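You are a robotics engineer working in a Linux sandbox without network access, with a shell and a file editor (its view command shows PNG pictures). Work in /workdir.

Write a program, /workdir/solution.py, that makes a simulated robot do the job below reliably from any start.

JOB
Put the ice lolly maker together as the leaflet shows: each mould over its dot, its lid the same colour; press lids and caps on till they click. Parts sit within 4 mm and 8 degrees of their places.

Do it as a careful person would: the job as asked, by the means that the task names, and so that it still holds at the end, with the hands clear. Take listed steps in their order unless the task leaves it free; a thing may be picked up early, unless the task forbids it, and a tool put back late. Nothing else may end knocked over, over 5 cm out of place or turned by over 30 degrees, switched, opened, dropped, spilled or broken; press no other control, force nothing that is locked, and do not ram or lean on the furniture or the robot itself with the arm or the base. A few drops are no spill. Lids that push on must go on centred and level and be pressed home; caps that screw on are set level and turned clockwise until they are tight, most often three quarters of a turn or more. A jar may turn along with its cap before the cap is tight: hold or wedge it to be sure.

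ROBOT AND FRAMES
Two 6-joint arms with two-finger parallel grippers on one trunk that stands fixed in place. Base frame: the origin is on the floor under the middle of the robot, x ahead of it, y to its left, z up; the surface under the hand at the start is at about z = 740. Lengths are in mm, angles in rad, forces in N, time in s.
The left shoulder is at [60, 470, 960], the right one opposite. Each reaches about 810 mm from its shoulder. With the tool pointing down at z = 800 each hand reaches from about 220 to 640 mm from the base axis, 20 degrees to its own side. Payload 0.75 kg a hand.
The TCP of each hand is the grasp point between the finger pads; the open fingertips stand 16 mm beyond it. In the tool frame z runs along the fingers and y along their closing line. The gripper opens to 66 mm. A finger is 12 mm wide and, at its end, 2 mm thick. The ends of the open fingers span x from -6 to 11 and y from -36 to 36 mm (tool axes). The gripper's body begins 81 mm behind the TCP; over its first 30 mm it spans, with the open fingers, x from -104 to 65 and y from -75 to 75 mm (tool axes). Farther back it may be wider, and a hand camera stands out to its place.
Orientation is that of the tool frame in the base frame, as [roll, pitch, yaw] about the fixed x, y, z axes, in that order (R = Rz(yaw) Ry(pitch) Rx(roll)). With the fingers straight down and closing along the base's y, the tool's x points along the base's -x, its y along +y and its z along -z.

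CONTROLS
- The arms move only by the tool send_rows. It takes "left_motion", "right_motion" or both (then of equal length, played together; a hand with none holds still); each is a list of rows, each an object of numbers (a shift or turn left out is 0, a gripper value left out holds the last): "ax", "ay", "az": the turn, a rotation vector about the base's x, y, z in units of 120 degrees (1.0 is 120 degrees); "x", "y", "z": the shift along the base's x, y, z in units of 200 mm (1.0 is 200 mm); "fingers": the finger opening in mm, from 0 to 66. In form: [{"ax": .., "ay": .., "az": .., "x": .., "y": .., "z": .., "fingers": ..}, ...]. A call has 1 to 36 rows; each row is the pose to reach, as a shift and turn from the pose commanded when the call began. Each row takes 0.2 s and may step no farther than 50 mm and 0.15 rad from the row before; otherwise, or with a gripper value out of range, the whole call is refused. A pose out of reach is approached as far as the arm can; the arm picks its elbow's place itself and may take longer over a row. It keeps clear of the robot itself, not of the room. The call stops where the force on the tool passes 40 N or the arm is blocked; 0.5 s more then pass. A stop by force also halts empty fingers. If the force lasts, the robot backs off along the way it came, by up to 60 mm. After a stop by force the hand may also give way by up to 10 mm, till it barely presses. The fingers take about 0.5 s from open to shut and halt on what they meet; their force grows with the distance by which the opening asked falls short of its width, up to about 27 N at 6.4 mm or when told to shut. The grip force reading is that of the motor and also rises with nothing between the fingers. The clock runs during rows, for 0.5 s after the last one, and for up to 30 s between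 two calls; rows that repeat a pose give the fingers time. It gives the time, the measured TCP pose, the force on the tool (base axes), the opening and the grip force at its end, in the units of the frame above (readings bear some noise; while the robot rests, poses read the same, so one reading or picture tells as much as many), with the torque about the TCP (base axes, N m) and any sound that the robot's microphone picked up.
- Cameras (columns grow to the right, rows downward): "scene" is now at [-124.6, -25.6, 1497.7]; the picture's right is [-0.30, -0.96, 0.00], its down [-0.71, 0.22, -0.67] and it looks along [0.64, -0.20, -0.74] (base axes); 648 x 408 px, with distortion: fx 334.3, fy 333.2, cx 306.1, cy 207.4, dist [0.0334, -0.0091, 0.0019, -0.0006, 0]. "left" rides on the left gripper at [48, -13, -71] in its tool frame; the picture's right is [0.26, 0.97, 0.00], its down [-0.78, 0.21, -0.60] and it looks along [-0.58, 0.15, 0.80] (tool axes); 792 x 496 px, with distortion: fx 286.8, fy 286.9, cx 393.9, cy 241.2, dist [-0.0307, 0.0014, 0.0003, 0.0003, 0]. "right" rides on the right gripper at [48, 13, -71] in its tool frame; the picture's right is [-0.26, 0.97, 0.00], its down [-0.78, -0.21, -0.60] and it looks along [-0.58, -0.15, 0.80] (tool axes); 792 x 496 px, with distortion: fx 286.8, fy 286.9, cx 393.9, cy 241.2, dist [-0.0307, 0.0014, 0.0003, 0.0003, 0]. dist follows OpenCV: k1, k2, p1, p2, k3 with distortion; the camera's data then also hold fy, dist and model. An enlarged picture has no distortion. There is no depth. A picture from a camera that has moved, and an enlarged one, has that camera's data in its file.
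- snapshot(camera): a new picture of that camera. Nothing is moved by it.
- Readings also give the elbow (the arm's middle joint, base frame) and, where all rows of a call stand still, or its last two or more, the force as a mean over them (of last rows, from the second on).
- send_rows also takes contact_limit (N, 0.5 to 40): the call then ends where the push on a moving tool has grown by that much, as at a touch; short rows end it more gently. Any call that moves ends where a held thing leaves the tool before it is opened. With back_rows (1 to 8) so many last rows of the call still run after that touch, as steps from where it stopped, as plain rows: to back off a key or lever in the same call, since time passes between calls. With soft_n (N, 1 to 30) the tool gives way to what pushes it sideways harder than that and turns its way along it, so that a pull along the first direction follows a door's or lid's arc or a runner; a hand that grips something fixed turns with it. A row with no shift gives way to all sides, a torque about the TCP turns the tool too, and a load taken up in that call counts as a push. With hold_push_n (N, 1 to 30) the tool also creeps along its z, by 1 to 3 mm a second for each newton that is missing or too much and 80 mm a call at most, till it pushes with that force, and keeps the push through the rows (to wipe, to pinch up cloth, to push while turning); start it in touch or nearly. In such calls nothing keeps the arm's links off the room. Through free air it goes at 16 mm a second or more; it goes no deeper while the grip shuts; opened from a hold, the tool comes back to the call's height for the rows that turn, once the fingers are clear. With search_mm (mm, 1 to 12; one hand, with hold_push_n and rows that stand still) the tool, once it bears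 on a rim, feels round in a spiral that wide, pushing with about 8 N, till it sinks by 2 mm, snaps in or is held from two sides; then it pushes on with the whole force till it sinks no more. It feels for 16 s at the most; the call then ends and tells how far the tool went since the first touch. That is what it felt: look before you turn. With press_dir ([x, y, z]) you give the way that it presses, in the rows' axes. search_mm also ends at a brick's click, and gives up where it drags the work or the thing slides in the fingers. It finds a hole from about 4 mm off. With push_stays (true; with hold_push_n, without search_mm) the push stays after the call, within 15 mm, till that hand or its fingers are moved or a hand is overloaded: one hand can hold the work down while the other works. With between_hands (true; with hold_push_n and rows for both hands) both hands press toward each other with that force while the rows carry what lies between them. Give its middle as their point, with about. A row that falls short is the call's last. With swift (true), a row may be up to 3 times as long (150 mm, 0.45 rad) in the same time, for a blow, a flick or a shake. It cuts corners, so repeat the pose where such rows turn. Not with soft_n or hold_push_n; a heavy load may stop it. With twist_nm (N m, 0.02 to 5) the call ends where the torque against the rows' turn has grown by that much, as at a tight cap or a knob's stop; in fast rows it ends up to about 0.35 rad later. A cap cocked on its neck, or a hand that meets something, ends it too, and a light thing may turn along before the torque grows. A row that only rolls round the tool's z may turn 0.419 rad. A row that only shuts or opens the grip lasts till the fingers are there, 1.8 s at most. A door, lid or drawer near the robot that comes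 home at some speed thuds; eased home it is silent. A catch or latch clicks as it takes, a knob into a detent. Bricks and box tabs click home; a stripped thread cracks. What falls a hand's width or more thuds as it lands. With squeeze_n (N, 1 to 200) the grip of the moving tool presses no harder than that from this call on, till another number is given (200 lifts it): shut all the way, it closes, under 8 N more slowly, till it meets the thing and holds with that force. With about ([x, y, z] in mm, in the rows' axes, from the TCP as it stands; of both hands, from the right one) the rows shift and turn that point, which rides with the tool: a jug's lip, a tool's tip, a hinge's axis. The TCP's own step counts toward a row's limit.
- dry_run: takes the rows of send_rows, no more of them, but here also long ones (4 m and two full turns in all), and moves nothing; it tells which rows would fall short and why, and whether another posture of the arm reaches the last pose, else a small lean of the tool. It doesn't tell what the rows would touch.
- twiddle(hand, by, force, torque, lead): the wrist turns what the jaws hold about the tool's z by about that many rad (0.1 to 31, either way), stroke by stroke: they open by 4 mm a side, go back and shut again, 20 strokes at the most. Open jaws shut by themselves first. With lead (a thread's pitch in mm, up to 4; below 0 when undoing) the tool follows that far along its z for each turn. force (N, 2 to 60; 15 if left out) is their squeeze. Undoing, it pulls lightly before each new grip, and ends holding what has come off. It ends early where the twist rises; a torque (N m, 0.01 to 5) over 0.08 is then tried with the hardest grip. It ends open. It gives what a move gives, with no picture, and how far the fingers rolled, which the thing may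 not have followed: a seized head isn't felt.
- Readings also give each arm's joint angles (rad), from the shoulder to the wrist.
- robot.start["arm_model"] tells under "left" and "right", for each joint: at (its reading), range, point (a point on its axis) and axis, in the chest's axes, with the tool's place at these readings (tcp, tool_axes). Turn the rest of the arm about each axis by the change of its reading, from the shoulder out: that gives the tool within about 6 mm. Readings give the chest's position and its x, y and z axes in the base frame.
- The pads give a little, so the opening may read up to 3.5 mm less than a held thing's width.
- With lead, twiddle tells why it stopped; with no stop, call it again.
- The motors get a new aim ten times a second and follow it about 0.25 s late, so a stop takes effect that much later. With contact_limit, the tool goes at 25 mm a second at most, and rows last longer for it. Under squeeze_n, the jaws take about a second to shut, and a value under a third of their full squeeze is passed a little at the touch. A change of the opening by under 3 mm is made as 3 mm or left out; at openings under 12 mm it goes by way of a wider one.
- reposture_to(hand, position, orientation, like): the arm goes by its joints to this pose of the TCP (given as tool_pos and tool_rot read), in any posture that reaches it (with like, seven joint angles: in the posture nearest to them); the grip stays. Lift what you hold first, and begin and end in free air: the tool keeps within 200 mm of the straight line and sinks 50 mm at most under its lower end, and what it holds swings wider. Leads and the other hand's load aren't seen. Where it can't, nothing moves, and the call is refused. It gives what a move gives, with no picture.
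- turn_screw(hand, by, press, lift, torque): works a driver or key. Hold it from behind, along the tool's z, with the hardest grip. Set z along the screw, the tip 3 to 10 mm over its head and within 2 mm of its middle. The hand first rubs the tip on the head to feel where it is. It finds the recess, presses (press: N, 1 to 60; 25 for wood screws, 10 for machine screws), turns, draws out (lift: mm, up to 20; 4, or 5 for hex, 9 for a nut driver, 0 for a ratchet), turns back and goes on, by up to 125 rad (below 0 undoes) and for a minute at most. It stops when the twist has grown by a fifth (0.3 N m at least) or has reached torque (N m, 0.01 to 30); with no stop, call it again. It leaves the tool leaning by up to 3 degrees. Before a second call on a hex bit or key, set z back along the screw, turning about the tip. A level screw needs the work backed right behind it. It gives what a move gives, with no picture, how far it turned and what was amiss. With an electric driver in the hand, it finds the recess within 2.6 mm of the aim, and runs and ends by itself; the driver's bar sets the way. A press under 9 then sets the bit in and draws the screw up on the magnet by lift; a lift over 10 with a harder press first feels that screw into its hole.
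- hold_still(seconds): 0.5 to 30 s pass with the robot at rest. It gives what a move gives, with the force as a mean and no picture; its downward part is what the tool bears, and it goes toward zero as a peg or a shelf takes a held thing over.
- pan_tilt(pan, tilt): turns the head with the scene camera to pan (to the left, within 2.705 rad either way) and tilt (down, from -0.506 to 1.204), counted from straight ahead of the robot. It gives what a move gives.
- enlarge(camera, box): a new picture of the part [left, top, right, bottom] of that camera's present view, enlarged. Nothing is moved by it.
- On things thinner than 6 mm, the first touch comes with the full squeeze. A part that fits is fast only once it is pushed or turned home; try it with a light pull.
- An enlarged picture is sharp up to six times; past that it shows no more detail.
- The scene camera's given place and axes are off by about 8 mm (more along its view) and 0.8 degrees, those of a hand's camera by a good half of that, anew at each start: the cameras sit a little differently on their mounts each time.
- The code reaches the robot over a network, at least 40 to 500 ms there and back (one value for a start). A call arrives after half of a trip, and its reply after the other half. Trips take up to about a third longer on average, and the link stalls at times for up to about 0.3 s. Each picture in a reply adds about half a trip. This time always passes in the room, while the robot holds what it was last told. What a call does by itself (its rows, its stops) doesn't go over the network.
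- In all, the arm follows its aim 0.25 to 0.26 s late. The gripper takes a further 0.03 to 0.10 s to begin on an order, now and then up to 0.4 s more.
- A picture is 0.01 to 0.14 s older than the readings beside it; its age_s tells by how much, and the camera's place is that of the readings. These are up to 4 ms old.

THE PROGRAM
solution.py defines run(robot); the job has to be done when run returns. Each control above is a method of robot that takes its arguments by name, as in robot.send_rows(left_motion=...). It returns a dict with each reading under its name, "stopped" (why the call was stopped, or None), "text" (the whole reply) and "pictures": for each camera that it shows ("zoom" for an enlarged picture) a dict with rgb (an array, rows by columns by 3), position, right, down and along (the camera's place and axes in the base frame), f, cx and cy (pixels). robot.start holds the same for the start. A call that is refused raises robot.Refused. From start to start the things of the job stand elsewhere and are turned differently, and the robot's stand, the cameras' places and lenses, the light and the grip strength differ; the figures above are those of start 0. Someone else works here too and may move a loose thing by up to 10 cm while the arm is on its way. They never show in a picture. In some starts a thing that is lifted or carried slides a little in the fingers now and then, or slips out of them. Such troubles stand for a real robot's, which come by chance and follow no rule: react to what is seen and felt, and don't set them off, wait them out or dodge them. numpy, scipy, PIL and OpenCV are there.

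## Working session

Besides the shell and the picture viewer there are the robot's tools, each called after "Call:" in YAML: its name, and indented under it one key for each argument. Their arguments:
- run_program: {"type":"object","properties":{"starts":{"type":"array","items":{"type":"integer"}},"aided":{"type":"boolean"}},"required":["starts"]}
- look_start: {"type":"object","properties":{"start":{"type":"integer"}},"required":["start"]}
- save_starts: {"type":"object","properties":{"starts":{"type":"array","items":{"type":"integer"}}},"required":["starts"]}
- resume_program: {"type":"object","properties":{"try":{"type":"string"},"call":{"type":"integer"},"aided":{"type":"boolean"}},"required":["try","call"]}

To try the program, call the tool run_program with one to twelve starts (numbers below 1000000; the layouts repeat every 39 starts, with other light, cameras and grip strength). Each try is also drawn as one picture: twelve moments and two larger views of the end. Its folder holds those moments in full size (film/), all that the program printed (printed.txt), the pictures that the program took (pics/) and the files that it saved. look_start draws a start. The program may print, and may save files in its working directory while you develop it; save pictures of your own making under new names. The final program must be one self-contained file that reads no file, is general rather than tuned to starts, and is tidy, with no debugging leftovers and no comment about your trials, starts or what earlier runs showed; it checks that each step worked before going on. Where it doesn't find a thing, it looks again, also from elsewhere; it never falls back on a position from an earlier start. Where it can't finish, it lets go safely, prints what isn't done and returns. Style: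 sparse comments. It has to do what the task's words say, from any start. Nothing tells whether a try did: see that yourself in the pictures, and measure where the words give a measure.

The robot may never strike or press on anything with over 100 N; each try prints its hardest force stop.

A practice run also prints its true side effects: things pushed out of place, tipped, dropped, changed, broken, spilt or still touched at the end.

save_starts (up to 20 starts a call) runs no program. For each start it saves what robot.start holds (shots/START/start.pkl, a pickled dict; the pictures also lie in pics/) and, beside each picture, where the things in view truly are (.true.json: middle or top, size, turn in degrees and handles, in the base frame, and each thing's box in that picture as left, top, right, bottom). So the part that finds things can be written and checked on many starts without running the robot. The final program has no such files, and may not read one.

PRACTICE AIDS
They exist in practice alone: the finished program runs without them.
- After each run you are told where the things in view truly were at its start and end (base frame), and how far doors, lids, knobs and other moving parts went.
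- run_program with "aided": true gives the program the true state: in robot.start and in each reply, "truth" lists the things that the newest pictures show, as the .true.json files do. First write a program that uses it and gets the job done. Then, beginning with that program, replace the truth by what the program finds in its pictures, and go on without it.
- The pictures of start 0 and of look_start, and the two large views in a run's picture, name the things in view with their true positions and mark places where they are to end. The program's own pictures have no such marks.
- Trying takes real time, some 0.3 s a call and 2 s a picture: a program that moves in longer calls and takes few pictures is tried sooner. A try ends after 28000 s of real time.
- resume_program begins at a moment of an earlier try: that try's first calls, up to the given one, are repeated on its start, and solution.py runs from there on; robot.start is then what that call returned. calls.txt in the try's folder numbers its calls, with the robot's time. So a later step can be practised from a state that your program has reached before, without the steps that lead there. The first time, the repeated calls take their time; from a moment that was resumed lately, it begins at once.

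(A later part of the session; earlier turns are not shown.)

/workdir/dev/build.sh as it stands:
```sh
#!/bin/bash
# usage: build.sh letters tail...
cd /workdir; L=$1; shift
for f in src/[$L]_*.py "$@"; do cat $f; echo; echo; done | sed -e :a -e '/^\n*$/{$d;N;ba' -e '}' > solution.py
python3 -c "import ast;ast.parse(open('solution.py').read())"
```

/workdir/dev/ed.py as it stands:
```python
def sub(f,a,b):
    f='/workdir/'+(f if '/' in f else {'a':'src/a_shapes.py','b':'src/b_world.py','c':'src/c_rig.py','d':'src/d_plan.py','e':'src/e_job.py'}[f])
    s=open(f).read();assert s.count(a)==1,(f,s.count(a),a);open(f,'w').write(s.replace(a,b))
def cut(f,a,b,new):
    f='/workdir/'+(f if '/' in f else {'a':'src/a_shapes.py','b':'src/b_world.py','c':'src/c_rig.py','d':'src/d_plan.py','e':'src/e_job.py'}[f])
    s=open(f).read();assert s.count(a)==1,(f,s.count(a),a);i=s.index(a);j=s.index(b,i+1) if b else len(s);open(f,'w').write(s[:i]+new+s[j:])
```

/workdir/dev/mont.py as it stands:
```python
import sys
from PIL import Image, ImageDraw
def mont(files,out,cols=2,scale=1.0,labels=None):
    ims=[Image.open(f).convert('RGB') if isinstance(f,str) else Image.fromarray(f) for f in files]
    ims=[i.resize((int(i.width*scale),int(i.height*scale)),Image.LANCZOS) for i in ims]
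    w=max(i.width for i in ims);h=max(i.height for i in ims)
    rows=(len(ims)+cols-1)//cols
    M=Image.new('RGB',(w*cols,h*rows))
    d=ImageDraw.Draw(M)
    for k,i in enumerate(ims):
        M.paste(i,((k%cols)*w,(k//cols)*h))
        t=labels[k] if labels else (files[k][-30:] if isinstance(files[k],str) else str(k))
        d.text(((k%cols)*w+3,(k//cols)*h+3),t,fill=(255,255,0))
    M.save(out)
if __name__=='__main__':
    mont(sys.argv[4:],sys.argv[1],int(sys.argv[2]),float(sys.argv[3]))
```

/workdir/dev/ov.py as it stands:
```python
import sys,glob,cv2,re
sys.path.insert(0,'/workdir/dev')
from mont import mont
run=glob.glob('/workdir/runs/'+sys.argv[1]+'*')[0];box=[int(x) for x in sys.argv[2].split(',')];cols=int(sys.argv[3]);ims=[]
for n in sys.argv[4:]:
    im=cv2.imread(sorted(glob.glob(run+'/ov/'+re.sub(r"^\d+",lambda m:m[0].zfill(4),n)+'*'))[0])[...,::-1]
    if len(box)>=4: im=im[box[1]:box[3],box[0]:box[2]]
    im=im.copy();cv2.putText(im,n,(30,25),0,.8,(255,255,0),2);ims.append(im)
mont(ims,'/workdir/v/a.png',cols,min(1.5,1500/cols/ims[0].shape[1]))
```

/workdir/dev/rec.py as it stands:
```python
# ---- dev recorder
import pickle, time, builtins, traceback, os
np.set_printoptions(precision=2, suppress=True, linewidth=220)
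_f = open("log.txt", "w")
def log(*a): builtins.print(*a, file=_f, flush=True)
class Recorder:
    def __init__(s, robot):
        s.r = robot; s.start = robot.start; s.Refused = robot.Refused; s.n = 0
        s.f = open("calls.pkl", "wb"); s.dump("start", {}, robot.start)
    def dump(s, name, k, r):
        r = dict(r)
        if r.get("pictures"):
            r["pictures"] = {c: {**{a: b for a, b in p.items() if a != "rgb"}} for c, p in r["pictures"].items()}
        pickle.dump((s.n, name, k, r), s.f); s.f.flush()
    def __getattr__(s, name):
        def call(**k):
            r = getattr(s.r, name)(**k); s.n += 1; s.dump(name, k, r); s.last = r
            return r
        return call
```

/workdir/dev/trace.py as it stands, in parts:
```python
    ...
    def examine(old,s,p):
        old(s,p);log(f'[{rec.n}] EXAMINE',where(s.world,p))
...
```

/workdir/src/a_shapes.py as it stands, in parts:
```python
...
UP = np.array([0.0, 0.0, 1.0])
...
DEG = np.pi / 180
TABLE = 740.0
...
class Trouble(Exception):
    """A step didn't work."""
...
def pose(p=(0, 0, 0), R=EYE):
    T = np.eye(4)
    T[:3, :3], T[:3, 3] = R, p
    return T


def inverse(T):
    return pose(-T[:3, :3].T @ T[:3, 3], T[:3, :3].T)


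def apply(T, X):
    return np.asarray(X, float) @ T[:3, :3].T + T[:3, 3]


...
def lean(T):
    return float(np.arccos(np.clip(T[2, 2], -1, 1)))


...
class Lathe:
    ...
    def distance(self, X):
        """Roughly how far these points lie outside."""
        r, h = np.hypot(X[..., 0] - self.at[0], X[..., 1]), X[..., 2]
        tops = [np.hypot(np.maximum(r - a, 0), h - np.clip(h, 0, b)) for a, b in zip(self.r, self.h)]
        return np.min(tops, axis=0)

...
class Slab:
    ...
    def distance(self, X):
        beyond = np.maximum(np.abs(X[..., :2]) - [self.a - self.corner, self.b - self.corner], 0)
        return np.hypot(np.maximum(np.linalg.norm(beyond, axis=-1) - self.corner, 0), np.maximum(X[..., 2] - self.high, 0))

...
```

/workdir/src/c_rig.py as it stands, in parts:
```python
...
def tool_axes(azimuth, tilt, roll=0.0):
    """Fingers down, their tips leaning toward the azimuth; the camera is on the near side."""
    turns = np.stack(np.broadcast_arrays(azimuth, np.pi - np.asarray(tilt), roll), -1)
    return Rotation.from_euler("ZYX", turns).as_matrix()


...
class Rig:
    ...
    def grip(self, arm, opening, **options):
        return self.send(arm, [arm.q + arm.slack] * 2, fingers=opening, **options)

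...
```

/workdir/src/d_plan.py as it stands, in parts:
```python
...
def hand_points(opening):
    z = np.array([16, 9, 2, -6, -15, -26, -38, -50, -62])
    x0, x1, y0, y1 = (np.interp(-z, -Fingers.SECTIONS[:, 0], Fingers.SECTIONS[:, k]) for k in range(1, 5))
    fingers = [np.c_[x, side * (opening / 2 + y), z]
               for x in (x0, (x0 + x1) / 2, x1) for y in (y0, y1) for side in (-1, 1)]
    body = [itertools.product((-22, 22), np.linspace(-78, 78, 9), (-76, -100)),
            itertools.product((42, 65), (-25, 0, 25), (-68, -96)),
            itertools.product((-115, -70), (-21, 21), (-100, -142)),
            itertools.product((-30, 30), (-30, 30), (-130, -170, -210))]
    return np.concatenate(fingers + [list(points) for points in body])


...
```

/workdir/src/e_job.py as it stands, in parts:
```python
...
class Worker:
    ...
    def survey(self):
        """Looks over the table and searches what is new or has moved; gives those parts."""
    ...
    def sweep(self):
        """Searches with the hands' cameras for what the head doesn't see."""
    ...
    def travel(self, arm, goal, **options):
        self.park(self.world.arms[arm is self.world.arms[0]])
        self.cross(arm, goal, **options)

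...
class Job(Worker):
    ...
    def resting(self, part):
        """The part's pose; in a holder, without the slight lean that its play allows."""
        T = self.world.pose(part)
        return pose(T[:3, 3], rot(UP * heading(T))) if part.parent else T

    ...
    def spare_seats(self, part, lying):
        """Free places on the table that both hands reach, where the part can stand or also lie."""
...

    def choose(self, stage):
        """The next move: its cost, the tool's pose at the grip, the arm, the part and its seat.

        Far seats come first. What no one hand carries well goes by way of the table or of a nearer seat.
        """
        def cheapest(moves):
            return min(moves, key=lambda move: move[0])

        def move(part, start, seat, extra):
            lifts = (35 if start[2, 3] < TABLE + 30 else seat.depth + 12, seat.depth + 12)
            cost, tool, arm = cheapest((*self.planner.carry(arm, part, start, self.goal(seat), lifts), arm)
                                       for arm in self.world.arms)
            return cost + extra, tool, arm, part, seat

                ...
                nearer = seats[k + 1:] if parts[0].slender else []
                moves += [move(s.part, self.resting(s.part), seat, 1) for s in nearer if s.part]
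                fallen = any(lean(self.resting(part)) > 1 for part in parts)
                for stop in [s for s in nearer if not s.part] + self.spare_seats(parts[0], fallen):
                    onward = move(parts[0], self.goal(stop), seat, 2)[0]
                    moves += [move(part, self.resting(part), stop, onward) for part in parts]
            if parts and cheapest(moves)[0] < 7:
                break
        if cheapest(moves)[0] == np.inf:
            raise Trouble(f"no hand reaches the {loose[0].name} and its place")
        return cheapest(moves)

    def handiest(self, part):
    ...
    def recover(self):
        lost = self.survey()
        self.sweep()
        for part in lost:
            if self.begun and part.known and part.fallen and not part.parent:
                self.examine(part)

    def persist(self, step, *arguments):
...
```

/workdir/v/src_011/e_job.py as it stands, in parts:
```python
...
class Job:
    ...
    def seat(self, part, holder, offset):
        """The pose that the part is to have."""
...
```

```bash
cd /workdir; for s in 80 83; do echo == $s; sed -n '/DROP/,$p' runs/023_start$s/log.txt | grep -v "look head stick" | cut -c1-190 | head -${N:-62}; done
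```

```text
== 80
DROP post at [ 487. -107.  875.]
  [31] !! None thud, thud ['heard: thud, thud']
[32] TROUBLE the post slipped out of the fingers
  [39] find post[578, -232, 749]L89h-37 [0.89 0.75 0.28 0.43 0.28] cpu 3
  [39] search post[578, -232, 749]L89h-37
  [39] look head post=0.96/d0.1 stick=0.76/d0.1 stick=0.84/d0.1 stick=0.72/d0.0 stick=0.82/d0.1 | 
  [41] look right  | ppo:0.5
  [41] find post[579, -232, 749]L91h-37 [0.97 0.62 0.28 0.31 0.26] cpu 0
[41] EXAMINE post[579, -232, 749]L91h-37
[41] post at [ 525. -232.] -> base [-115.    0.] L0 right cost 4.4 az-52 tilt42 0.0 cpu 6.3 real 117
  [43] look right post=0.98/d0.7 | 
  [45] look right post=0.98/d0.6 | 
  [45] settle 0 [-0.8 -0.7  6.8] 0.3deg
  [46] settle 1 [-0.8 -0.8 -0. ] 0.3deg
  [47] look right post=0.85/d0.3 | 
  [51] look right base=-X/d1.3 | 
  [52] look head base=0.99/d0.1 | 
  [52] look held post True (0.68,) [0.85 0.91] d0.8 0.9deg lean 2.7
  [54] look right base=0.98/d0.5 | 
  [55] look head base=0.98/d0.0 | 
  [55] HELD post False (0.68,) [0.82 0.81] d0.0 0.0deg lean 0.8
  [55] HELD post True (0.55, True) [] d0.4 1.7deg lean 2.5
  [56] settle 1 [-0.2  0.3  2.7] 0.9deg
  [61] sink p0:19.4(-1,1)F3 p0:16.5(-1,1)F4 p0:14.6(-1,1)F5 p0:14.5(0,1)F7 p4:13.4(1,1)F10
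  [65] look right base=0.95/d4.6 | 
  [66] look head base=0.97/d0.1 | 
  [66] look held post True (0.68,) [0.86] d0.8 0.7deg lean 1.3
  [70] settle 4 [-1.2  1.  -0.1] 0.6deg
  [79] sink p0:18.3(1,-1)F3 p0:18.4(1,-0)F4 p4:13.9(-0,-1)F5 p4:8.0(-1,-2)F4 p4:4.9(-1,-1)F7 p4:3.7(-1,-1)F9 p8:1.1(-1,0)F11 p8:0.1(-0,0)F8 p8:-0.1(-0,0)F9
  [81] look right base=1.00/d0.9 | 
  [82] look head base=0.97/d0.4 | ppl:0.3
  [82] look held post True (0.68,) [0.86] d0.6 1.8deg lean 3.0
  [82] look sits [0.1 0.6 0.4] 3.0
  [82] release az50 tilt46 opening 16.5 span 16.5
  [85] look right post=1.00/d0.5 base=1.00/d0.4 | 
[85] post at [ 544. -206.] -> RELAY [ 279. -110.] L90 right cost 37.4 az-37 tilt12 -0.0 cpu 3.6 real 180
  [87] look right post=0.93/d0.9/L90 | sst:0.5
  [89] look right post=0.95/d0.4/L90 | 
  [90] settle 1 [-0.7  0.8  0. ] 0.5deg
  [95] settle 5 [3.3 0.7 8. ] 0.7deg
[95] TROUBLE the fingers don't get round the post
[102] post at [ 543. -206.] -> RELAY [ 279. -110.] L90 right cost 8.8 az-37 tilt12 -0.0 cpu 3.4 real 203
  [104] look right post=0.88/d0.8/L90 | sst:0.3
  [106] look right post=0.96/d0.5/L90 | 
  [107] settle 1 [ 0.4 -0.2  2.1] 0.7deg
  [112] settle 5 [2.9 0.9 7.5] 1.7deg
[112] TROUBLE the fingers don't get round the post
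[119] post at [ 543. -206.] -> RELAY [ 279. -110.] L90 right cost 11.0 az-37 tilt13 -0.0 cpu 3.5 real 226
  [121] look right post=0.94/d0.7/L90 | sst:0.5
  [123] look right post=0.94/d0.5/L90 | 
  [125] settle 2 [-0.3 -1.9 -3.1] 0.4deg
  [130] settle 5 [2.8 0.1 7.1] 1.3deg
[130] TROUBLE the fingers don't get round the post
[137] post at [ 543. -206.] -> RELAY [ 279. -110.] L90 right cost 13.1 az-37 tilt13 -0.0 cpu 3.4 real 252
  [139] look right post=0.90/d0.7/L90 | 
  [141] look right post=0.98/d0.6/L90 | sst:0.4
  [143] settle 2 [-1.5  0.  -0.1] 0.4deg
  [148] settle 5 [3.1 0.  6.4] 1.3deg
[148] TROUBLE the fingers don't get round the post
[155] post at [ 543. -206.] -> RELAY [ 279. -110.] L90 right cost 15.3 az-37 tilt13 -0.0 cpu 3.3 real 276
  [157] look right post=0.88/d0.7/L90 | sst:0.2 sst:0.4
  [159] look right post=0.95/d0.4/L90 | sst:0.2
== 83
DROP post at [ 405. -341.  781.]
[39] TROUBLE the post slipped out of the fingers
  [46] find post[324, -387, 749]L90h144 [0.74 0.94 0.33 0.28 0.34] cpu 3
  [46] search post[324, -387, 749]L90h144
  [46] look head post=1.00/d0.2 stick=0.78/d0.2 stick=0.81/d0.2 stick=0.83/d0.2 stick=0.74/d0.2 | 
  [49] look right  | 
  [49] find post[323, -388, 749]L90h144 [0.93 0.75 0.23 0.22 0.24] cpu 0
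[49] EXAMINE post[323, -388, 749]L90h144
[49] post at [ 449. -320.] -> base [-115.    0.] L0 right cost 0.6 az-24 tilt15 -0.0 cpu 0.3 real 121
  [52] look right post=0.90/d1.2 | 
  [54] look right post=0.87/d0.2 | 
  [54] settle 0 [ 0.1 -1.   4.5] 0.7deg
  [55] settle 1 [-0.2  1.   0.8] 0.2deg
  [56] look right post=0.66/d0.8 | 
  [60] look right base=1.00/d1.1 | 
  [60] look held post True (0.73,) [1.] d1.2 1.1deg lean 2.3
  [62] look right base=0.97/d0.5 | 
  [63] look head base=0.99/d0.1 | 
  [63] look held post True (0.68,) [0.95 1.  ] d1.6 0.7deg lean 1.0
  [66] settle 3 [-0.1  0.3 -2.1] 0.5deg
  [72] sink p0:15.6(1,1)F5 p0:9.2(0,-1)F1 p0:2.7(-0,-1)F3 p0:0.3(1,0)F6 p0:0.3(1,0)F7 p4:0.2(1,1)F10
  [74] look right base=0.98/d0.7 | 
  [75] look head base=0.99/d0.1 | 
  [75] look held post True (0.68,) [0.92 1.  ] d0.8 0.7deg lean 0.8
  [75] look sits [0.3 0.5 0.8] 0.8
  [75] release az50 tilt15 opening 16.5 span 16.2
  [78] look right post=1.00/d0.6 base=0.97/d0.3 | 
[78] post at [ 359. -414.] -> base [115.   0.] L0 right cost 55.7 az144 tilt20 -0.0 cpu 3.6 real 168
  [80] look right post=0.91/d1.6/L90 | rmo:0.0
  [82] look right post=0.89/d1.1/L90 | 
  [83] settle 1 [-0.1 -0.6  7.1] 0.6deg
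  [87] !! stopped in row 2 (right hand): the force on the tool passed its limit at 41 N (the readings are from after the stop); the commanded pose is now the measured one None ['stopped in r
  [87] settle 4 [0.9 2.  4.2] 0.4deg
[87] TROUBLE the fingers don't get round the post
[95] post at [ 359. -413.] -> base [115.   0.] L0 right cost 57.9 az144 tilt21 -0.0 cpu 3.7 real 193
  [97] look right post=0.91/d1.3/L90 | cca:0.0
  [99] look right post=0.90/d0.8/L90 | 
  [99] settle 0 [-1.1 -1.9  5.3] 0.6deg
  [103] !! stopped in row 2 (right hand): the force on the tool passed its limit at 40 N (the readings are from after the stop); the commanded pose is now the measured one None ['stopped in 
  [103] settle 4 [1.8 0.3 4.5] 0.8deg
[103] TROUBLE the fingers don't get round the post
[111] post at [ 359. -413.] -> base [115.   0.] L0 right cost 60.1 az144 tilt21 -0.0 cpu 3.9 real 218
  [113] look right post=0.93/d0.9/L90 | cca:0.0
  [115] look right post=0.91/d0.7/L90 | 
  [115] settle 0 [-1.7 -1.7  4.8] 0.2deg
  [119] !! stopped in row 2 (right hand): the force on the tool passed its limit at 41 N (the readings are from after the stop); the commanded pose is now the measured one None ['stopped in 
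  [119] settle 4 [ 1.2 -0.4  4.2] 0.6deg
[119] TROUBLE the fingers don't get round the post
[127] post at [ 359. -413.] -> base [115.   0.] L0 right cost 62.3 az144 tilt21 -0.0 cpu 3.8 real 243
  [129] look right post=0.93/d0.8/L90 | cca:0.0
  [131] look right post=0.90/d0.5/L90 | 
  [133] settle 2 [0.8 0.2 7.5] 0.3deg
  [137] !! stopped in row 2 (right hand): the force on the tool passed its limit at 40 N (the readings are from after the stop); the commanded pose is now the measured one None ['stopped in 
  [137] settle 4 [1.7 1.6 4.7] 0.6deg
[137] TROUBLE the fingers don't get round the post
[145] post at [ 359. -413.] -> base [115.   0.] L0 right cost 64.5 az144 tilt21 -0.0 cpu 4.0 real 270
  [147] look right post=0.96/d0.7/L90 | cca:0.1
  [149] look right post=0.89/d0.5/L90 | 
  [149] settle 0 [ 0.2 -1.8  6.4] 0.6deg
  [152] !! stopped in row 2 (right hand): the force on the tool passed its limit at 40 N (the readings are from after the stop); the commanded pose is now the measured one None ['stopped in 
  [152] settle 3 [0.  0.3 4.7] 0.7deg
[152] TROUBLE the fingers don't get round the post
```

```bash
cd /workdir; python3 dev/ov.py 023_start80 0 2 89 123 >/dev/null; cp v/a.png v/b.png; python3 dev/ov.py 023_start83 0 2 82 99; python3 -c "
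import cv2,numpy as np
cv2.imwrite('v/a.png',np.vstack([cv2.imread('v/b.png'),cv2.imread('v/a.png')]))"; for s in 85 87; do echo == $s; grep -E "DROP|find|TROUB|EXAM|!!|RELAY|MISS" runs/023_start$s/log.txt | cut -c1-150 | head -60; done
```

```text
== 85
DROP post at [ 529. -192.  829.]
[33] TROUBLE the post slipped out of the fingers
DROP plate at [579.  34. 916.]
  [122] !! None thud ['heard: thud']
[123] TROUBLE the plate slipped out of the fingers
  [130] find plate[574, 34, 758] [0.98 0.63 0.4  0.34 0.28 0.98 0.63 0.39 0.47 0.28] cpu 3
  [132] find plate[574, 33, 758] [0.98 0.32 0.19 0.29 0.99 0.34 0.2  0.17] cpu 1
[132] EXAMINE plate[574, 33, 758]
DROP cap at [365.  81. 842.]
  [178] !! None thud ['heard: thud']
[179] TROUBLE the cap slipped out of the fingers
  [186] find cap[365, 80, 749] [0.88 0.34 0.39 0.18 0.21 0.45 0.5  0.57 0.33 0.36 0.69 0.26 0.29 0.26 0.22] cpu 4
  [188] find cap[365, 81, 748] [0.89 0.54 0.29 0.29 0.73] cpu 0
[188] EXAMINE cap[365, 81, 748]
DROP blue mould at [394. 264. 872.]
  [288] !! None thud ['heard: thud']
[289] TROUBLE the blue mould slipped out of the fingers
  [296] find blue mould[398, 361, 758]L86h86 [0.21 0.19 0.12 1.   0.29 0.28 0.25 0.16] cpu 1
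  [298] find blue mould[398, 362, 758]L85h86 [0.15 0.88 0.38 0.33 0.35 0.17] cpu 0
[298] EXAMINE blue mould[398, 362, 758]L85h86
[307] TROUBLE the fingers don't get round the blue mould
DROP red lid at [ 421. -275.  774.]
[452] TROUBLE the red lid slipped out of the fingers
  [459] find red lid[420, -275, 750] [0.98 0.43 0.19 0.28 0.22 0.33 0.39 0.39 0.6  0.33 0.58 0.38 0.12 0.17 0.21] cpu 4
  [461] find red lid[420, -275, 750] [0.94 0.23 0.28] cpu 0
[461] EXAMINE red lid[420, -275, 750]
[461] red lid at [ 420. -275.] -> RELAY [320.  25.] L0 right cost 3.2 az-10 tilt6 0.0 cpu 1.3 real 679
[489] TROUBLE the red lid isn't seen where it should be
  [496] find red lid[304, -30, 750] [0.98 0.45 0.28 0.2  0.21 0.44 0.33 0.57 0.39 0.28 0.61 0.38 0.19 0.21 0.17] cpu 3
  [498] find red lid[304, -30, 750] [0.94 0.28 0.22 0.24 0.3 ] cpu 0
[498] EXAMINE red lid[304, -30, 750]
DROP stick at [ 527. -237.  773.]
[684] TROUBLE the stick slipped out of the fingers
  [691] find stick MISSING [0.59 0.35 0.17 0.4  0.34] cpu 3
  [691] search stick MISSING
  [691] find stick MISSING [0.59 0.35 0.17 0.4  0.34] cpu 3
  [691] search stick MISSING
  [693] find stick MISSING [0.08  nan 0.3  0.35 0.21] cpu 1
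  [693] search stick MISSING
== 87
DROP post at [ 501. -175.  883.]
  [31] !! None thud ['heard: thud']
[32] TROUBLE the post slipped out of the fingers
  [39] find post[502, -109, 749]L89h109 [0.91 0.8  0.34 0.46 0.46] cpu 2
  [41] find post[500, -107, 749]L94h108 [0.94 0.81 0.31 0.3  0.35] cpu 0
[41] EXAMINE post[500, -107, 749]L94h108
[77] post at [ 515. -149.] -> RELAY [284.  15.] L90 right cost 38.2 az108 tilt10 -0.0 cpu 4.3 real 152
DROP plate at [555.  15. 780.]
[157] TROUBLE the plate slipped out of the fingers
  [164] find plate[543, 19, 758] [0.99 0.62 0.27 0.16 0.13 0.98 0.62 0.4  0.18 0.27] cpu 3
  [166] find plate[543, 19, 758] [0.97 0.24 0.21 0.51 0.07 0.97 0.35 0.13 0.24 0.53] cpu 1
[166] EXAMINE plate[543, 19, 758]
DROP cap at [328. -66. 765.]
[212] TROUBLE the cap slipped out of the fingers
  [219] find cap[327, -68, 748] [0.89 0.39 0.44 0.32 0.39 0.36 0.46 0.73 0.29 0.43 0.7  0.42 0.23 0.16 0.29] cpu 6
  [221] find cap[327, -68, 749] [0.94 0.48 0.46 0.75] cpu 0
[221] EXAMINE cap[327, -68, 749]
DROP blue mould at [292.  89. 771.]
[313] TROUBLE the blue mould slipped out of the fingers
  [320] find blue mould[223, 110, 758]L84h173 [0.19 0.18 0.12 0.1  0.97 0.25 0.42 0.25 0.15] cpu 1
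  [322] find blue mould MISSING [] cpu 0
[322] EXAMINE blue mould MISSING
[322] TROUBLE the blue mould isn't found
  [329] find blue mould[223, 110, 758]L84h173 [0.23 0.18 0.13 0.1  1.   0.27 0.36 0.23 0.28] cpu 1
[330] TROUBLE the left hand was stopped on its way
[436] blue mould at [267. 105.] -> RELAY [333.  43.] L84 left cost 178.3 az176 tilt66 -0.0 cpu 5.5 real 631
[441] TROUBLE the left hand was stopped on its way
[448] blue mould at [267. 105.] -> RELAY [333.  43.] L84 left cost 185.9 az176 tilt66 -0.0 cpu 5.5 real 654
[451] TROUBLE the left hand was stopped on its way
[458] blue mould at [267. 105.] -> RELAY [333.  43.] L84 left cost 189.2 az176 tilt66 -0.0 cpu 6.1 real 676
[461] TROUBLE the left hand was stopped on its way
[468] blue mould at [267. 105.] -> RELAY [333.  43.] L84 left cost 191.7 az176 tilt66 -0.0 cpu 5.1 real 696
[471] TROUBLE the left hand was stopped on its way
[478] blue mould at [267. 105.] -> RELAY [333.  43.] L84 left cost 193.8 az176 tilt66 -0.0 cpu 5.0 real 716
[481] TROUBLE the left hand was stopped on its way
[488] blue mould at [267. 105.] -> RELAY [333.  43.] L84 left cost 195.8 az176 tilt66 -0.0 cpu 4.9 real 735
[492] TROUBLE the left hand was stopped on its way
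[499] blue mould at [267. 105.] -> RELAY [333.  43.] L84 left cost 198.2 az176 tilt66 -0.0 cpu 5.2 real 755
[502] TROUBLE the left hand was stopped on its way
```

View /workdir/v/a.png

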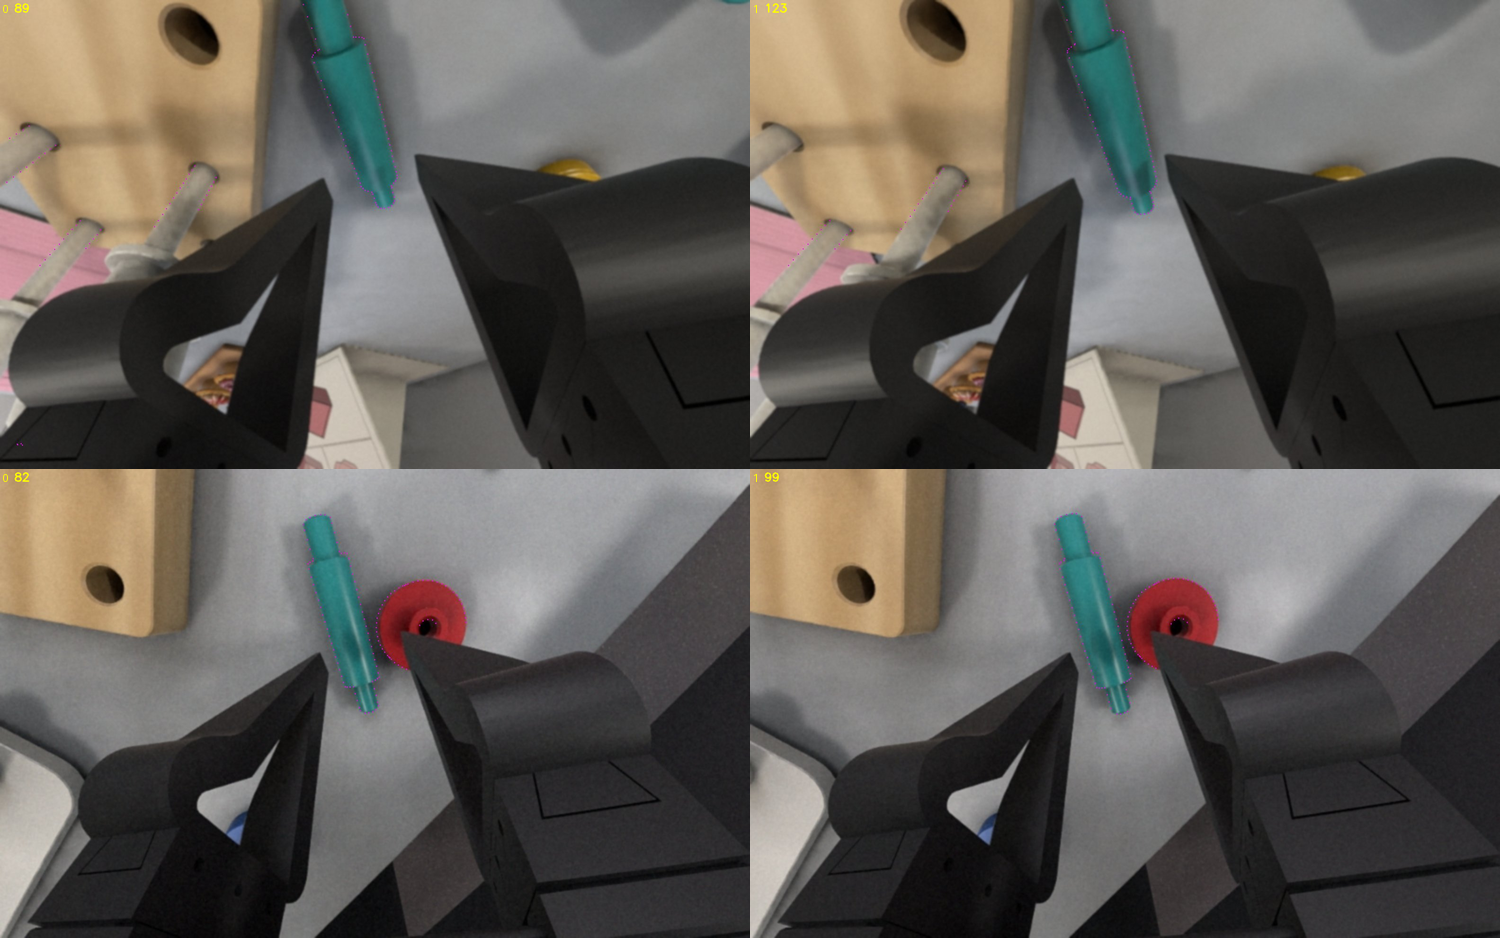

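```bash
cd /workdir; sed -n '/DROP stick/,$p' runs/023_start85/log.txt | grep -E "find|search|EXAM|\] stick|TROUB" | cut -c1-150 | head -14; echo; sed -n '/DROP blue/,$p' runs/023_start85/log.txt | head -42 | cut -c1-150 | grep -v "look head stick"; echo; grep -hE "cost ([7-9]|[1-9][0-9]+)\." runs/0{13,15,17,20,21}*/log.txt | cut -c1-140
```

```text
[684] TROUBLE the stick slipped out of the fingers
  [691] find stick MISSING [0.59 0.35 0.17 0.4  0.34] cpu 3
  [691] search stick MISSING
  [691] find stick MISSING [0.59 0.35 0.17 0.4  0.34] cpu 3
  [691] search stick MISSING
  [693] find stick MISSING [0.08  nan 0.3  0.35 0.21] cpu 1
  [693] search stick MISSING
  [695] search stick[528, -236, 795]L3h37in rack
[695] stick at [ 575. -284.] -> red lid [0. 0.] L0 right cost 3.6 az89 tilt42 -0.0 cpu 0.5 real 1036
[728] stick at [ 576. -239.] -> yellow lid [0. 0.] L0 right cost 2.1 az-11 tilt33 0.0 cpu 0.3 real 1086
[763] stick at [ 524. -284.] -> green lid [0. 0.] L0 right cost 1.1 az-11 tilt24 -0.0 cpu 0.1 real 1142
[795] stick at [ 525. -239.] -> blue lid [0. 0.] L0 right cost 1.2 az29 tilt18 -0.0 cpu 0.1 real 1196

DROP blue mould at [394. 264. 872.]
  [288] !! None thud ['heard: thud']
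[289] TROUBLE the blue mould slipped out of the fingers
  [296] find blue mould[398, 361, 758]L86h86 [0.21 0.19 0.12 1.   0.29 0.28 0.25 0.16] cpu 1
  [296] search blue mould[398, 361, 758]L86h86
  [298] look left  | 
  [298] find blue mould[398, 362, 758]L85h86 [0.15 0.88 0.38 0.33 0.35 0.17] cpu 0
[298] EXAMINE blue mould[398, 362, 758]L85h86
[298] blue mould at [395. 318.] -> plate [72.  0.] L0 left cost 4.7 az87 tilt38 -0.0 cpu 5.2 real 433
  [300] look left blue mould=0.89/d0.9/L85 | 
  [302] look left blue mould=0.91/d0.7/L85 | 
  [302] settle 0 [-0.6 -0.6  5.9] 0.4deg
  [307] settle 5 [2.8 2.7 3.6] 0.7deg
[307] TROUBLE the fingers don't get round the blue mould
[314] blue mould at [395. 318.] -> plate [72.  0.] L0 left cost 5.6 az84 tilt41 -0.0 cpu 5.0 real 453
  [316] look left blue mould=0.91/d0.6/L85 | 
  [318] look left blue mould=0.90/d0.9/L85 | 
  [318] settle 0 [-1.9  0.3  4.1] 0.3deg
  [321] settle 3 [-0.4 -0.9 -0.6] 0.3deg
  [322] look left blue mould=0.82/d0.1/L85 | 
  [327] look left plate=0.96/d1.0 base=-X/d1.3 | 
  [327] HELD blue mould True (0.73,) [0.99] d5.8 3.7deg lean 2.6
  [329] look left plate=0.91/d0.5 base=-X/d0.4 | 
  [329] look held blue mould True (0.73,) [0.99] d0.2 0.1deg lean 0.8
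  [330] settle 1 [0.4 0.5 0.4] 0.4deg
  [340] sink p0:69.3(0,-0)F3 p0:64.9(-1,0)F4 p0:60.2(0,-1)F3 p0:38.9(-3,-0)F3 p0:17.3(-2,2)F4 p0:8.5(-1,0)F2 p0:6.4(-1,-0)F4 p0:2.2(0,1)F4 p0:2.0(2,-1
  [342] look left plate=0.80/d0.3 base=0.99/d0.4 | 
  [342] HELD blue mould True (0.73,) [0.97] d2.5 0.6deg lean 1.2
  [342] look sits [ 0.4  0.4 -0.4] 1.2
  [342] release az-21 tilt46 opening 32.7 span 32.9
  [345] look left blue mould=0.94/d0.8 plate=0.87/d0.7 base=1.00/d0.5 | 
[345] green mould at [334. 155.] -> plate [24.  0.] L0 left cost 1.4 az-100 tilt27 0.0 cpu 0.2 real 496
  [347] look left green mould=0.84/d0.9 | 
  [349] look left green mould=0.89/d0.4 | 
  [349] settle 0 [-1.9  1.3  3.7] 0.8deg
  [351] settle 2 [-1.   0.7 -0.6] 1.0deg
  [352] look left green mould=0.85/d0.2 | 
  [356] look left plate=0.84/d0.7 base=0.86/d0.7 | 
  [356] look held green mould True (0.73,) [0.89] d2.2 0.8deg lean 1.8
  [358] look left plate=0.84/d0.3 base=0.88/d0.3 | 

[207] cap at [515. 202.] -> RELAY [290. 160.] left cost 8.7 az-120 tilt15 cpu 1.0 real 319
[82] plate at [603. -14.] -> base [0. 0.] left cost 8.4 az-84 tilt31 cpu 0.9 real 147
[303] yellow mould at [688.  67.] -> RELAY [290.   0.] left cost 8.8 az-30 tilt48 cpu 0.9 real 512
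[148] cap at [595. 185.] -> RELAY [290. 160.] left cost 47.4 az10 tilt9 cpu 0.8 real 359
[109] plate at [630.  27.] -> base [0. 0.] right cost 13.3 az80 tilt43 cpu 1.2 real 226
[128] plate at [630.  28.] -> base [0. 0.] right cost 14.4 az78 tilt43 cpu 1.1 real 253
[148] plate at [630.  30.] -> base [0. 0.] right cost 15.9 az78 tilt38 cpu 1.2 real 283
[80] plate at [639. -53.] -> base [0. 0.] right cost 11.3 az85 tilt27 cpu 1.0 real 192
[98] plate at [637. -53.] -> base [0. 0.] right cost 13.2 az85 tilt22 cpu 1.0 real 221
[116] plate at [635. -56.] -> base [0. 0.] right cost 12.7 az84 tilt36 cpu 1.1 real 251
[134] plate at [632. -57.] -> base [0. 0.] right cost 14.8 az83 tilt36 cpu 1.2 real 282
[103] plate at [612. -58.] -> base [0. 0.] left cost 10.7 az-76 tilt38 cpu 0.8 real 239
[123] plate at [609. -56.] -> base [0. 0.] right cost 10.5 az92 tilt27 cpu 0.9 real 275
[141] plate at [606. -57.] -> base [0. 0.] right cost 10.2 az87 tilt43 cpu 1.1 real 308
[159] plate at [603. -56.] -> base [0. 0.] right cost 9.9 az90 tilt31 cpu 1.0 real 339
[81] plate at [644. -62.] -> base [0. 0.] right cost 8.9 az87 tilt31 cpu 1.0 real 189
[99] plate at [644. -63.] -> base [0. 0.] right cost 11.0 az87 tilt31 cpu 1.0 real 217
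[117] plate at [643. -64.] -> base [0. 0.] right cost 13.2 az87 tilt31 cpu 1.2 real 246
[79] plate at [621.  18.] -> base [0. 0.] right cost 9.9 az79 tilt43 cpu 1.8 real 195
[82] plate at [643. -56.] -> base [0. 0.] right cost 8.1 az86 tilt36 cpu 1.7 real 201
```

```bash
cd /workdir; f=$(grep -l "cost 47.4" runs/0*/log.txt); echo $f; grep -A22 "cost 47.4" $f | cut -c1-150; cat dev/t_choose2.py; ls shots
```

```text
runs/015_start11/log.txt
[148] cap at [595. 185.] -> RELAY [290. 160.] left cost 47.4 az10 tilt9 cpu 0.8 real 359
  [150] look left cap=0.79/d1.1 | 
  [152] look left cap=0.81/d0.5 | 
  [153] settle 1 [-1.2  0.3  3. ] 0.4deg
  [155] settle 2 [-1.1 -0.   0.1] 0.8deg
  [156] look left cap=0.87/d0.3 | 
  [160] look left  | 
  [160] look held cap True [0.84] d1.3 0.8deg lean 0.6
  [162] look left  | ppl:0.2 ppo:0.4
  [162] look held cap True [0.83] d0.3 0.6deg lean 0.7
  [164] settle 2 [-0.2 -0.4  1.7] 0.4deg
  [166] sink p0:3.2(-0,-0)F4 p0:-0.7(0,-1)F6
  [168] look left  | ppl:0.0 ppo:0.1
  [168] look held cap True [0.89] d0.4 0.8deg lean 0.6
  [168] look sits [-0.  -0.6 -0.4] 0.6
  [168] release az-0 tilt10 opening 21.0 span 21.0
  [171] look left cap=0.83/d0.7 | ppl:0.0 cca:0.0
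[171] cap at [290. 159.] -> RELAY [290. -40.] left cost 3.2 az-48 tilt0 cpu 0.8 real 406
  [173] look left cap=0.80/d1.2 | 
  [175] look left cap=0.74/d0.4 | gmo:0.1 bmo:0.0 yli:0.4
  [176] settle 1 [-0.3 -2.   4.5] 0.7deg
  [177] settle 1 [ 0.   0.9 -0. ] 0.2deg
  [178] look left cap=0.76/d0.3 | yli:0.1 bli:0.0
import t_plan
from t_plan import *
exec(source('e'),t_plan.__dict__)
J=t_plan.Job
def sim(n,shift):
    def init(s,robot): s.world=build(n);s.planner=Planner(s.world)
    t_plan.Worker.__init__=init;j=J(None);w=j.world
    for p in w.parts:
        if p.known: p.T=nudge(p.T,np.r_[shift,0,0,0,0])
    B=w.base.T;j.table_edge=B[0,3]-205
    L=Leaflet.__new__(Leaflet);L.T=pose([max(w.plate.T[0,3]+60,B[0,3]+175),B[1,3],740]);j.planner.leaflets=[L]
    out=f'{n} ';t0=time.time()
    for st in j.stages[:2]:
        out+='| '+st[0].parts[0].kind[:2]+' '
        for s in st:
            p=s.parts[0]
            if not p.known and len(s.parts)==1: w.put(p,s.holder,s.T,1,0);s.part,p.seat=p,s
        while not all(s.part for s in st):
            if not all(p.known for p in st[0].parts): out+='?';break
            try: c,tool,arm,p,seat=j.choose(st)
            except Trouble as e: out+='FAIL ';return out
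            out+=f'{arm.name[0]}{azt(tool)}/{c:.0f}'+('T' if not seat.holder else 'o' if p.seat else '')+' '
            p.unseat();w.put(p,seat.holder,seat.T,1,0)
            if seat in j.seats: seat.part,p.seat=p,seat
    return out+f'{time.time()-t0:.0f}s'
shift=[float(x) for x in sys.argv[1].split(',')]
for n in (map(int,sys.argv[2:]) if sys.argv[2:] else range(20)): print(sim(n,shift),flush=True)
0
1
10
11
12
13
14
15
16
17
18
19
2
3
4
5
6
7
8
9
```

```bash
cd /workdir/dev; cat > /tmp/e1.py <<'EOF'
import sys;sys.path.insert(0,'/workdir/dev')
from ed import *
sub('d','''    body = [itertools.product((-22, 22), np.linspace(-78, 78, 9), (-76, -100)),
            itertools.product((42, 65), (-25, 0, 25), (-68, -96)),''','''    body = [itertools.product((-22, 0, 22), np.linspace(-78, 78, 9), (-76, -100)),
            itertools.product((42, 65), (-25, 0, 25), (-68, -96)),''')
sub('e','''        if cheapest(moves)[0] == np.inf:
            raise Trouble(f"no hand reaches the {loose[0].name} and its place")
        return cheapest(moves)
''','''        cost, _, _, part, _ = cheapest(moves)
        for other in self.neighbours(part) if cost > 20 else ():
            moves += [move(other, self.resting(other), stop, 15) for stop in self.spare_seats(other, False)]
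        if cheapest(moves)[0] > 100:
            raise Trouble(f"no hand reaches the {part.name} and its place")
        return cheapest(moves)
''')
sub('e','''        Far seats come first. What no one hand carries well goes by way of the table or of a nearer seat.
''','''        Far seats come first. What no one hand carries well goes by way of the table or of a nearer seat,
        and what leaves no room for the fingers is put aside.
''')
sub('e','''    def choose(self, stage):''','''    def neighbours(self, part):
        """The loose parts that stand close by it."""
        axis = apply(self.world.pose(part), np.outer([0, 0.5, 1], UP * part.height))
        return [other for other in self.world.moulds + self.world.lids + self.world.caps
                if other.known and not other.parent and other is not part
                and other.distance(apply(inverse(self.world.pose(other)), axis)).min() < min(part.radius, 30) + 30]

    def choose(self, stage):''')
sub('e','''        lost = self.survey()
        self.sweep()
        for part in lost:
            if self.begun and part.known and part.fallen and not part.parent:
                self.examine(part)
''','''        for part in self.survey():
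            if self.begun and part.known and part.fallen and not part.parent:
                self.examine(part)
        self.sweep()
''')
EOF
python3 /tmp/e1.py; cat t_plan.py t_choose.py
```

```text
from common import *
import time
exec(source('abcd'))
def azt(T):
    if T is None: return '-'
    z=T[:3,2];y=T[:3,1];return f'{np.arccos(np.clip(-z[2],-1,1))/DEG:.0f}'
def load(n):
    f=glob.glob(f'/workdir/shots/{n}/pics/*scene*.true.json')[0];t=json.load(open(f));t=t if isinstance(t,list) else t['things'];w=World();return w,t
KIND={'lolly stand base':'base','mould plate':'plate','stand post':'post','lolly stick':'stick','post cap':'cap'}
def build(n):
    w,t=load(n);used=set()
    for a in w.arms:a.q=np.array([0,.2,1.5,0,1.4,0])
    for th in t:
        nm=th['name'];kind=KIND.get(nm) or('lid' if 'mould lid' in nm else 'mould' if 'lolly mould' in nm else None)
        if not kind: continue
        p=next(p for p in w.parts if p.kind==kind and p not in used and(p.colour not in COLOURS or p.colour in nm));used.add(p)
        w.put(p,None,pose([*th['centre'][:2],p.rest],rot(UP*th['yaw']*DEG)),1,0)
    return w
if __name__=='__main__':
  for n in range(20):
    w=build(n);pl=Planner(w);B=w.base.T;t0=time.time();fit=set()
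    out=f'{n} b{B[:2,3].round()} '
    def go(ps,T):
        ps=[p for p in ps if p.known and p not in fit]
        if not ps: return ''
        c,tool,a,p=min([(*pl.carry(a,p,p.T,T,(35,HANDLING[p.kind].depth+12)),a,p) for a in w.arms for p in ps],key=lambda x:x[0])
        s=f'{p.T[:2,3].astype(int)}'*int(c>3);p.T=T;fit.add(p);return f'{a.name[0]}{azt(tool)}/{c:.0f}{s} '
    far=lambda xs,sgn:sorted(xs,key=lambda x:-sgn*apply(B,[x,0,0])[1])
    out+='P '+''.join(go(w.posts,B@pose([x,0,12])) for x in far(SOCKET_X,1))+'T '+go([w.plate],B@pose([0,0,84]))
    out+='C '+''.join(go(w.caps,B@pose([x,0,91])) for x in SOCKET_X)
    col={x:k for k,x in enumerate(DOT_X.values())}
    out+='M '+''.join(go([w.moulds[col[x]]],B@pose([x,0,21])) for x in far(col,-1))
    out+='L '+''.join(go([w.lids[col[x]]],B@pose([x,0,100])) for x in far(col,1))
    for x,k in col.items(): w.put(w.lids[k],None,B@pose([x,0,100]),1,0)
    out+='S '+''.join(go(w.sticks,B@pose([x,0,58])) for x in far(col,1))
    print(out.replace('. ',' ').replace('.]',']'))
import t_plan
from t_plan import *
exec(source('e'),t_plan.__dict__)
J=t_plan.Job
def sim(n,shift):
    def init(s,robot): s.world=build(n);s.planner=Planner(s.world)
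    t_plan.Worker.__init__=init;j=J(None);w=j.world
    for p in w.parts:
        if p.known: p.T=nudge(p.T,np.r_[shift,0,0,0,0])
    B=w.base.T;j.table_edge=B[0,3]-205
    L=Leaflet.__new__(Leaflet);L.T=pose([max(w.plate.T[0,3]+60,B[0,3]+175),B[1,3],740]);j.planner.leaflets=[L]
    out=f'{n} ';t0=time.time()
    for st in j.stages:
        out+='| '+st[0].parts[0].kind[:2]+' '
        for s in st:
            p=s.parts[0]
            if not p.known and len(s.parts)==1: w.put(p,s.holder,s.T,1,0);s.part,p.seat=p,s
        while not all(s.part for s in st):
            if not all(p.known for p in st[0].parts): out+='?';break
            try: c,tool,arm,p,seat=j.choose(st)
            except Trouble as e: out+='FAIL ';return out
            out+=f'{arm.name[0]}{azt(tool)}/{c:.0f}'+('T' if not seat.holder else 'o' if p.seat else '')+' '
            p.unseat();w.put(p,seat.holder,seat.T,1,0)
            if seat in j.seats: seat.part,p.seat=p,seat
    return out+f'{time.time()-t0:.0f}s'
shift=[float(x) for x in sys.argv[1].split(',')]
for n in (map(int,sys.argv[2:]) if sys.argv[2:] else range(20)): print(sim(n,shift),flush=True)
```

```bash
cd /workdir/dev; sed -i "s/p\.rest\]/(p.standing[0][2,3] if p.standing else 749 if p.kind=='post' else 744)]/" t_plan.py; (timeout 550 python3 t_choose.py 0,0 0 1 2 3 4 5 6 7 8 9 > /tmp/o1 2>&1 & timeout 550 python3 t_choose.py 0,0 10 11 12 13 14 15 16 17 18 19 > /tmp/o2 2>&1; wait); cat /tmp/o1 /tmp/o2 | cut -c1-220
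```

```text
0 | po r27/2 r9/0 | pl r15/2 | ca r9/0 l0/1 | mo l33/2 l21/1 l12/0 l3/0 | li r21/1 r15/0 | st r24/1 r18/1 r18/1 r18/1 3s
1 | po r27/2 r9/0 | pl r15/1 | ca l3/3T r3/0 l18/1 | mo l39/3 l30/1 r12/0 l12/0 | li r18/1 r12/1 | st r21/1 r18/0 r18/0 r18/0 6s
2 | po r42/4 r9/0 | pl r27/5 | ca r15/0 l15/1 | mo r30/2 l27/5 l21/5 l15/0 | li r36/3 FAIL 
3 | po r24/1 r9/0 | pl r21/2 | ca r21/1 r0/0 | mo l9/2T r6/0 l33/4T r6/0 r30/2 l51/9T r9/0 | li r15/1 r9/0 | st r21/1 r18/0 r18/0 r18/0 7s
4 | po r21/1 r9/0 | pl r9/1 | ca r0/0 l6/0 | mo l42/4 l33/2 l24/1 l21/1 | li r15/1 r9/0 | st r18/1 r18/1 r18/1 r18/1 4s
5 | po r15/1 r9/0 | pl r6/1 | ca r3/0 l15/2 | mo r27/2 l42/4 l33/2 r12/0 | li r12/1 r9/0 | st r18/0 r18/0 r18/1 r18/1 4s
6 | po r36/3 r27/2 | pl r30/5 | ca r12/0 l24/1 | mo l6/2T r15/0 r39/3 l39/3 l30/2 | li l30/2 r21/1 | st r33/2 r27/1 r21/1 r18/0 8s
7 | po r9/6 l39/4o r12/1 | pl l27/5 | ca r24/1 l21/2 | mo l33/2 l24/1 l18/1 l12/4 | li r39/3 r30/2 | st r42/4 r33/2 r24/1 r18/0 8s
8 | po r39/3 r9/0 | pl l15/3 | ca r3/0 l6/0 | mo l39/3 l30/2 l21/1 l33/2 | li r30/2 FAIL 
9 | po r36/3 r9/0 | pl r15/3 | ca l18/1 r9/0 | mo r18/0 l21/1 l12/0 l6/0 | li r30/2 r21/1 | st r33/2 r24/1 r18/0 r18/0 4s
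10 | po r9/4 l27/3o r9/0 | pl r12/2 | ca r24/2 l0/0 | mo l18/1 l15/0 l3/0 l0/4 | li r33/2 r24/1 | st r39/3 r27/1 r18/1 r18/0 4s
11 | po r21/1 r9/0 | pl r12/1 | ca l6/3T r0/0 l6/2 | mo r9/0 l33/2 l24/1 l15/0 | li r15/1 r9/0 | st r18/0 r18/0 r18/0 r18/0 5s
12 | po r39/4 r9/1 | pl r33/7 | ca l9/0 r0/0 | mo l42/4 l33/2 l27/1 l18/1 | li r33/2 r21/1 | st r36/2 r27/1 r18/1 r18/0 5s
13 | po r9/5 l36/4o r9/0 | pl l30/5 | ca l3/0 r6/0 | mo l30/2 l21/1 l15/1 l9/0 | li l33/3 r33/2 | st r18/4 l33/3o r39/3 r27/1 r18/1 8s
14 | po r39/4 r9/0 | pl r17/6 | ca r39/4 r9/0 | mo l36/3 r21/1 l18/1 l9/0 | li r33/2 r27/2 | st r39/3 r30/2 r21/1 r18/0 5s
15 | po r30/2 r9/0 | pl r15/1 | ca l3/0 r0/0 | mo l36/3 r12/0 l21/1 l9/0 | li r24/1 r15/1 | st r27/1 r18/1 r18/1 r18/1 6s
16 | po r36/3 r12/0 | pl r33/6 | ca r39/3 FAIL 
17 | po r27/2 r9/0 | pl r21/2 | ca r12/0 l21/1 | mo r30/2 l33/2 l24/1 l15/0 | li l15/0 r15/1 | st r24/1 r18/0 r18/0 r18/0 4s
18 | po r21/1 r9/0 | pl r24/4 | ca r0/0 l18/1 | mo l30/4T r0/0 r21/1 r9/0 l24/1 | li r0/0 r0/1 | st r18/1 r18/0 r18/0 r18/0 5s
19 | po r27/2 r9/0 | pl r15/3 | ca r24/2 r15/2 | mo l39/3 l30/2 l18/1 l12/0 | li r18/1 r12/1 | st r24/1 r18/1 r18/1 r18/1 3s
```

```bash
cd /workdir/dev; sed -i "s/out+='FAIL ';/out+='FAIL '+str(e)+str([(p.name,p.T[:2,3].round().tolist()) for s in st for p in s.parts if p.known and not p.seat])+str(L.T[:2,3]);/" t_choose.py; python3 t_choose.py 0,0 2 8 16 | cut -c1-330; cd ..; grep -hE "\] (yellow lid|red lid|cap) at" runs/020_start41/log.txt runs/017_start47/log.txt runs/017_start55/log.txt | cut -c1-140
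```

```text
2 | po r42/4 r9/0 | pl r27/5 | ca r15/0 l15/1 | mo r30/2 l27/5 l21/5 l15/0 | li r36/3 FAIL no hand reaches the yellow lid and its place[('yellow lid', [683.0, -206.0])][663. -11.]
8 | po r39/3 r9/0 | pl l15/3 | ca r3/0 l6/0 | mo l39/3 l30/2 l21/1 l33/2 | li r30/2 FAIL no hand reaches the yellow lid and its place[('yellow lid', [647.0, -194.0])][646. -18.]
16 | po r36/3 r12/0 | pl r33/6 | ca r39/3 FAIL no hand reaches the cap and its place[('cap', [720.0, -259.0]), ('cap', [720.0, -259.0])][700. -49.]
[107] cap at [379.  17.] -> plate [115.   0.] right cost 0.4 az20 tilt12 -0.0 cpu 0.5 real 273
[137] cap at [366.  63.] -> plate [-115.    0.] left cost 0.7 az50 tilt15 -0.0 cpu 0.2 real 322
[294] red lid at [ 323. -210.] -> red mould [0. 0.] right cost 2.6 az-60 tilt33 -0.0 cpu 0.1 real 569
[322] yellow lid at [ 687. -202.] -> yellow mould [0. 0.] right cost 2.5 az20 tilt33 -0.0 cpu 0.1 real 615grep: runs/017_start47/log.txt: No such file or directory
```

```bash
cd /workdir/dev; cat > /tmp/e1.py <<'EOF'
import sys;sys.path.insert(0,'/workdir/dev')
from ed import *
sub('e','if cheapest(moves)[0] > 100:','if cheapest(moves)[0] == np.inf:')
EOF
python3 /tmp/e1.py
cat > drop.py <<'EOF'
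# practice only: opens the fingers once for each kind, to exercise the recovery
_todo=['post','cap','mould','lid','stick'];_rng=[None]
_pick=Job.pick
def _dropping(s,arm,part,tool,seat):
    if _rng[0] is None: _rng[0]=np.random.default_rng(int(abs(s.rig.robot.start['left_tool_pos'][0])*10))
    _pick(s,arm,part,tool,seat);w=s.world;r=_rng[0]
    if part.kind in _todo:
        _todo.remove(part.kind)
        spots=np.array([[x,y,TABLE] for x in range(int(s.table_edge)+70,560,20) for y in range(-300,301,20) if y*arm.sign<40])
        room=np.min([o.distance(apply(inverse(w.pose(o)),spots)) for o in w.parts if o.known and o is not part],0)
        at=spots[np.argmax(np.minimum(room,70)+r.uniform(0,25,len(room)))]
        if part.kind in('cap','lid'):
            T=pose([at[0],at[1],TABLE+100],tool_axes(np.arctan2(at[1]+470*arm.sign,at[0]-60),1.25))
        else: T=pose([at[0],at[1],TABLE+135],tool_axes(r.uniform(-.5,1)*arm.sign,0.05 if part.slender else .6))
        s.travel(arm,T);log('DROP',part.name,'at',w.pose(part)[:3,3].round(),round(lean(w.pose(part))/DEG))
        s.rig.grip(arm,min(66,arm.span+18));s.rig.grip(arm,0)
Job.pick=_dropping
EOF
cd ..; dev/build.sh abcde dev/rec.py dev/drop.py dev/trace.py
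```

```text
(no output)
```

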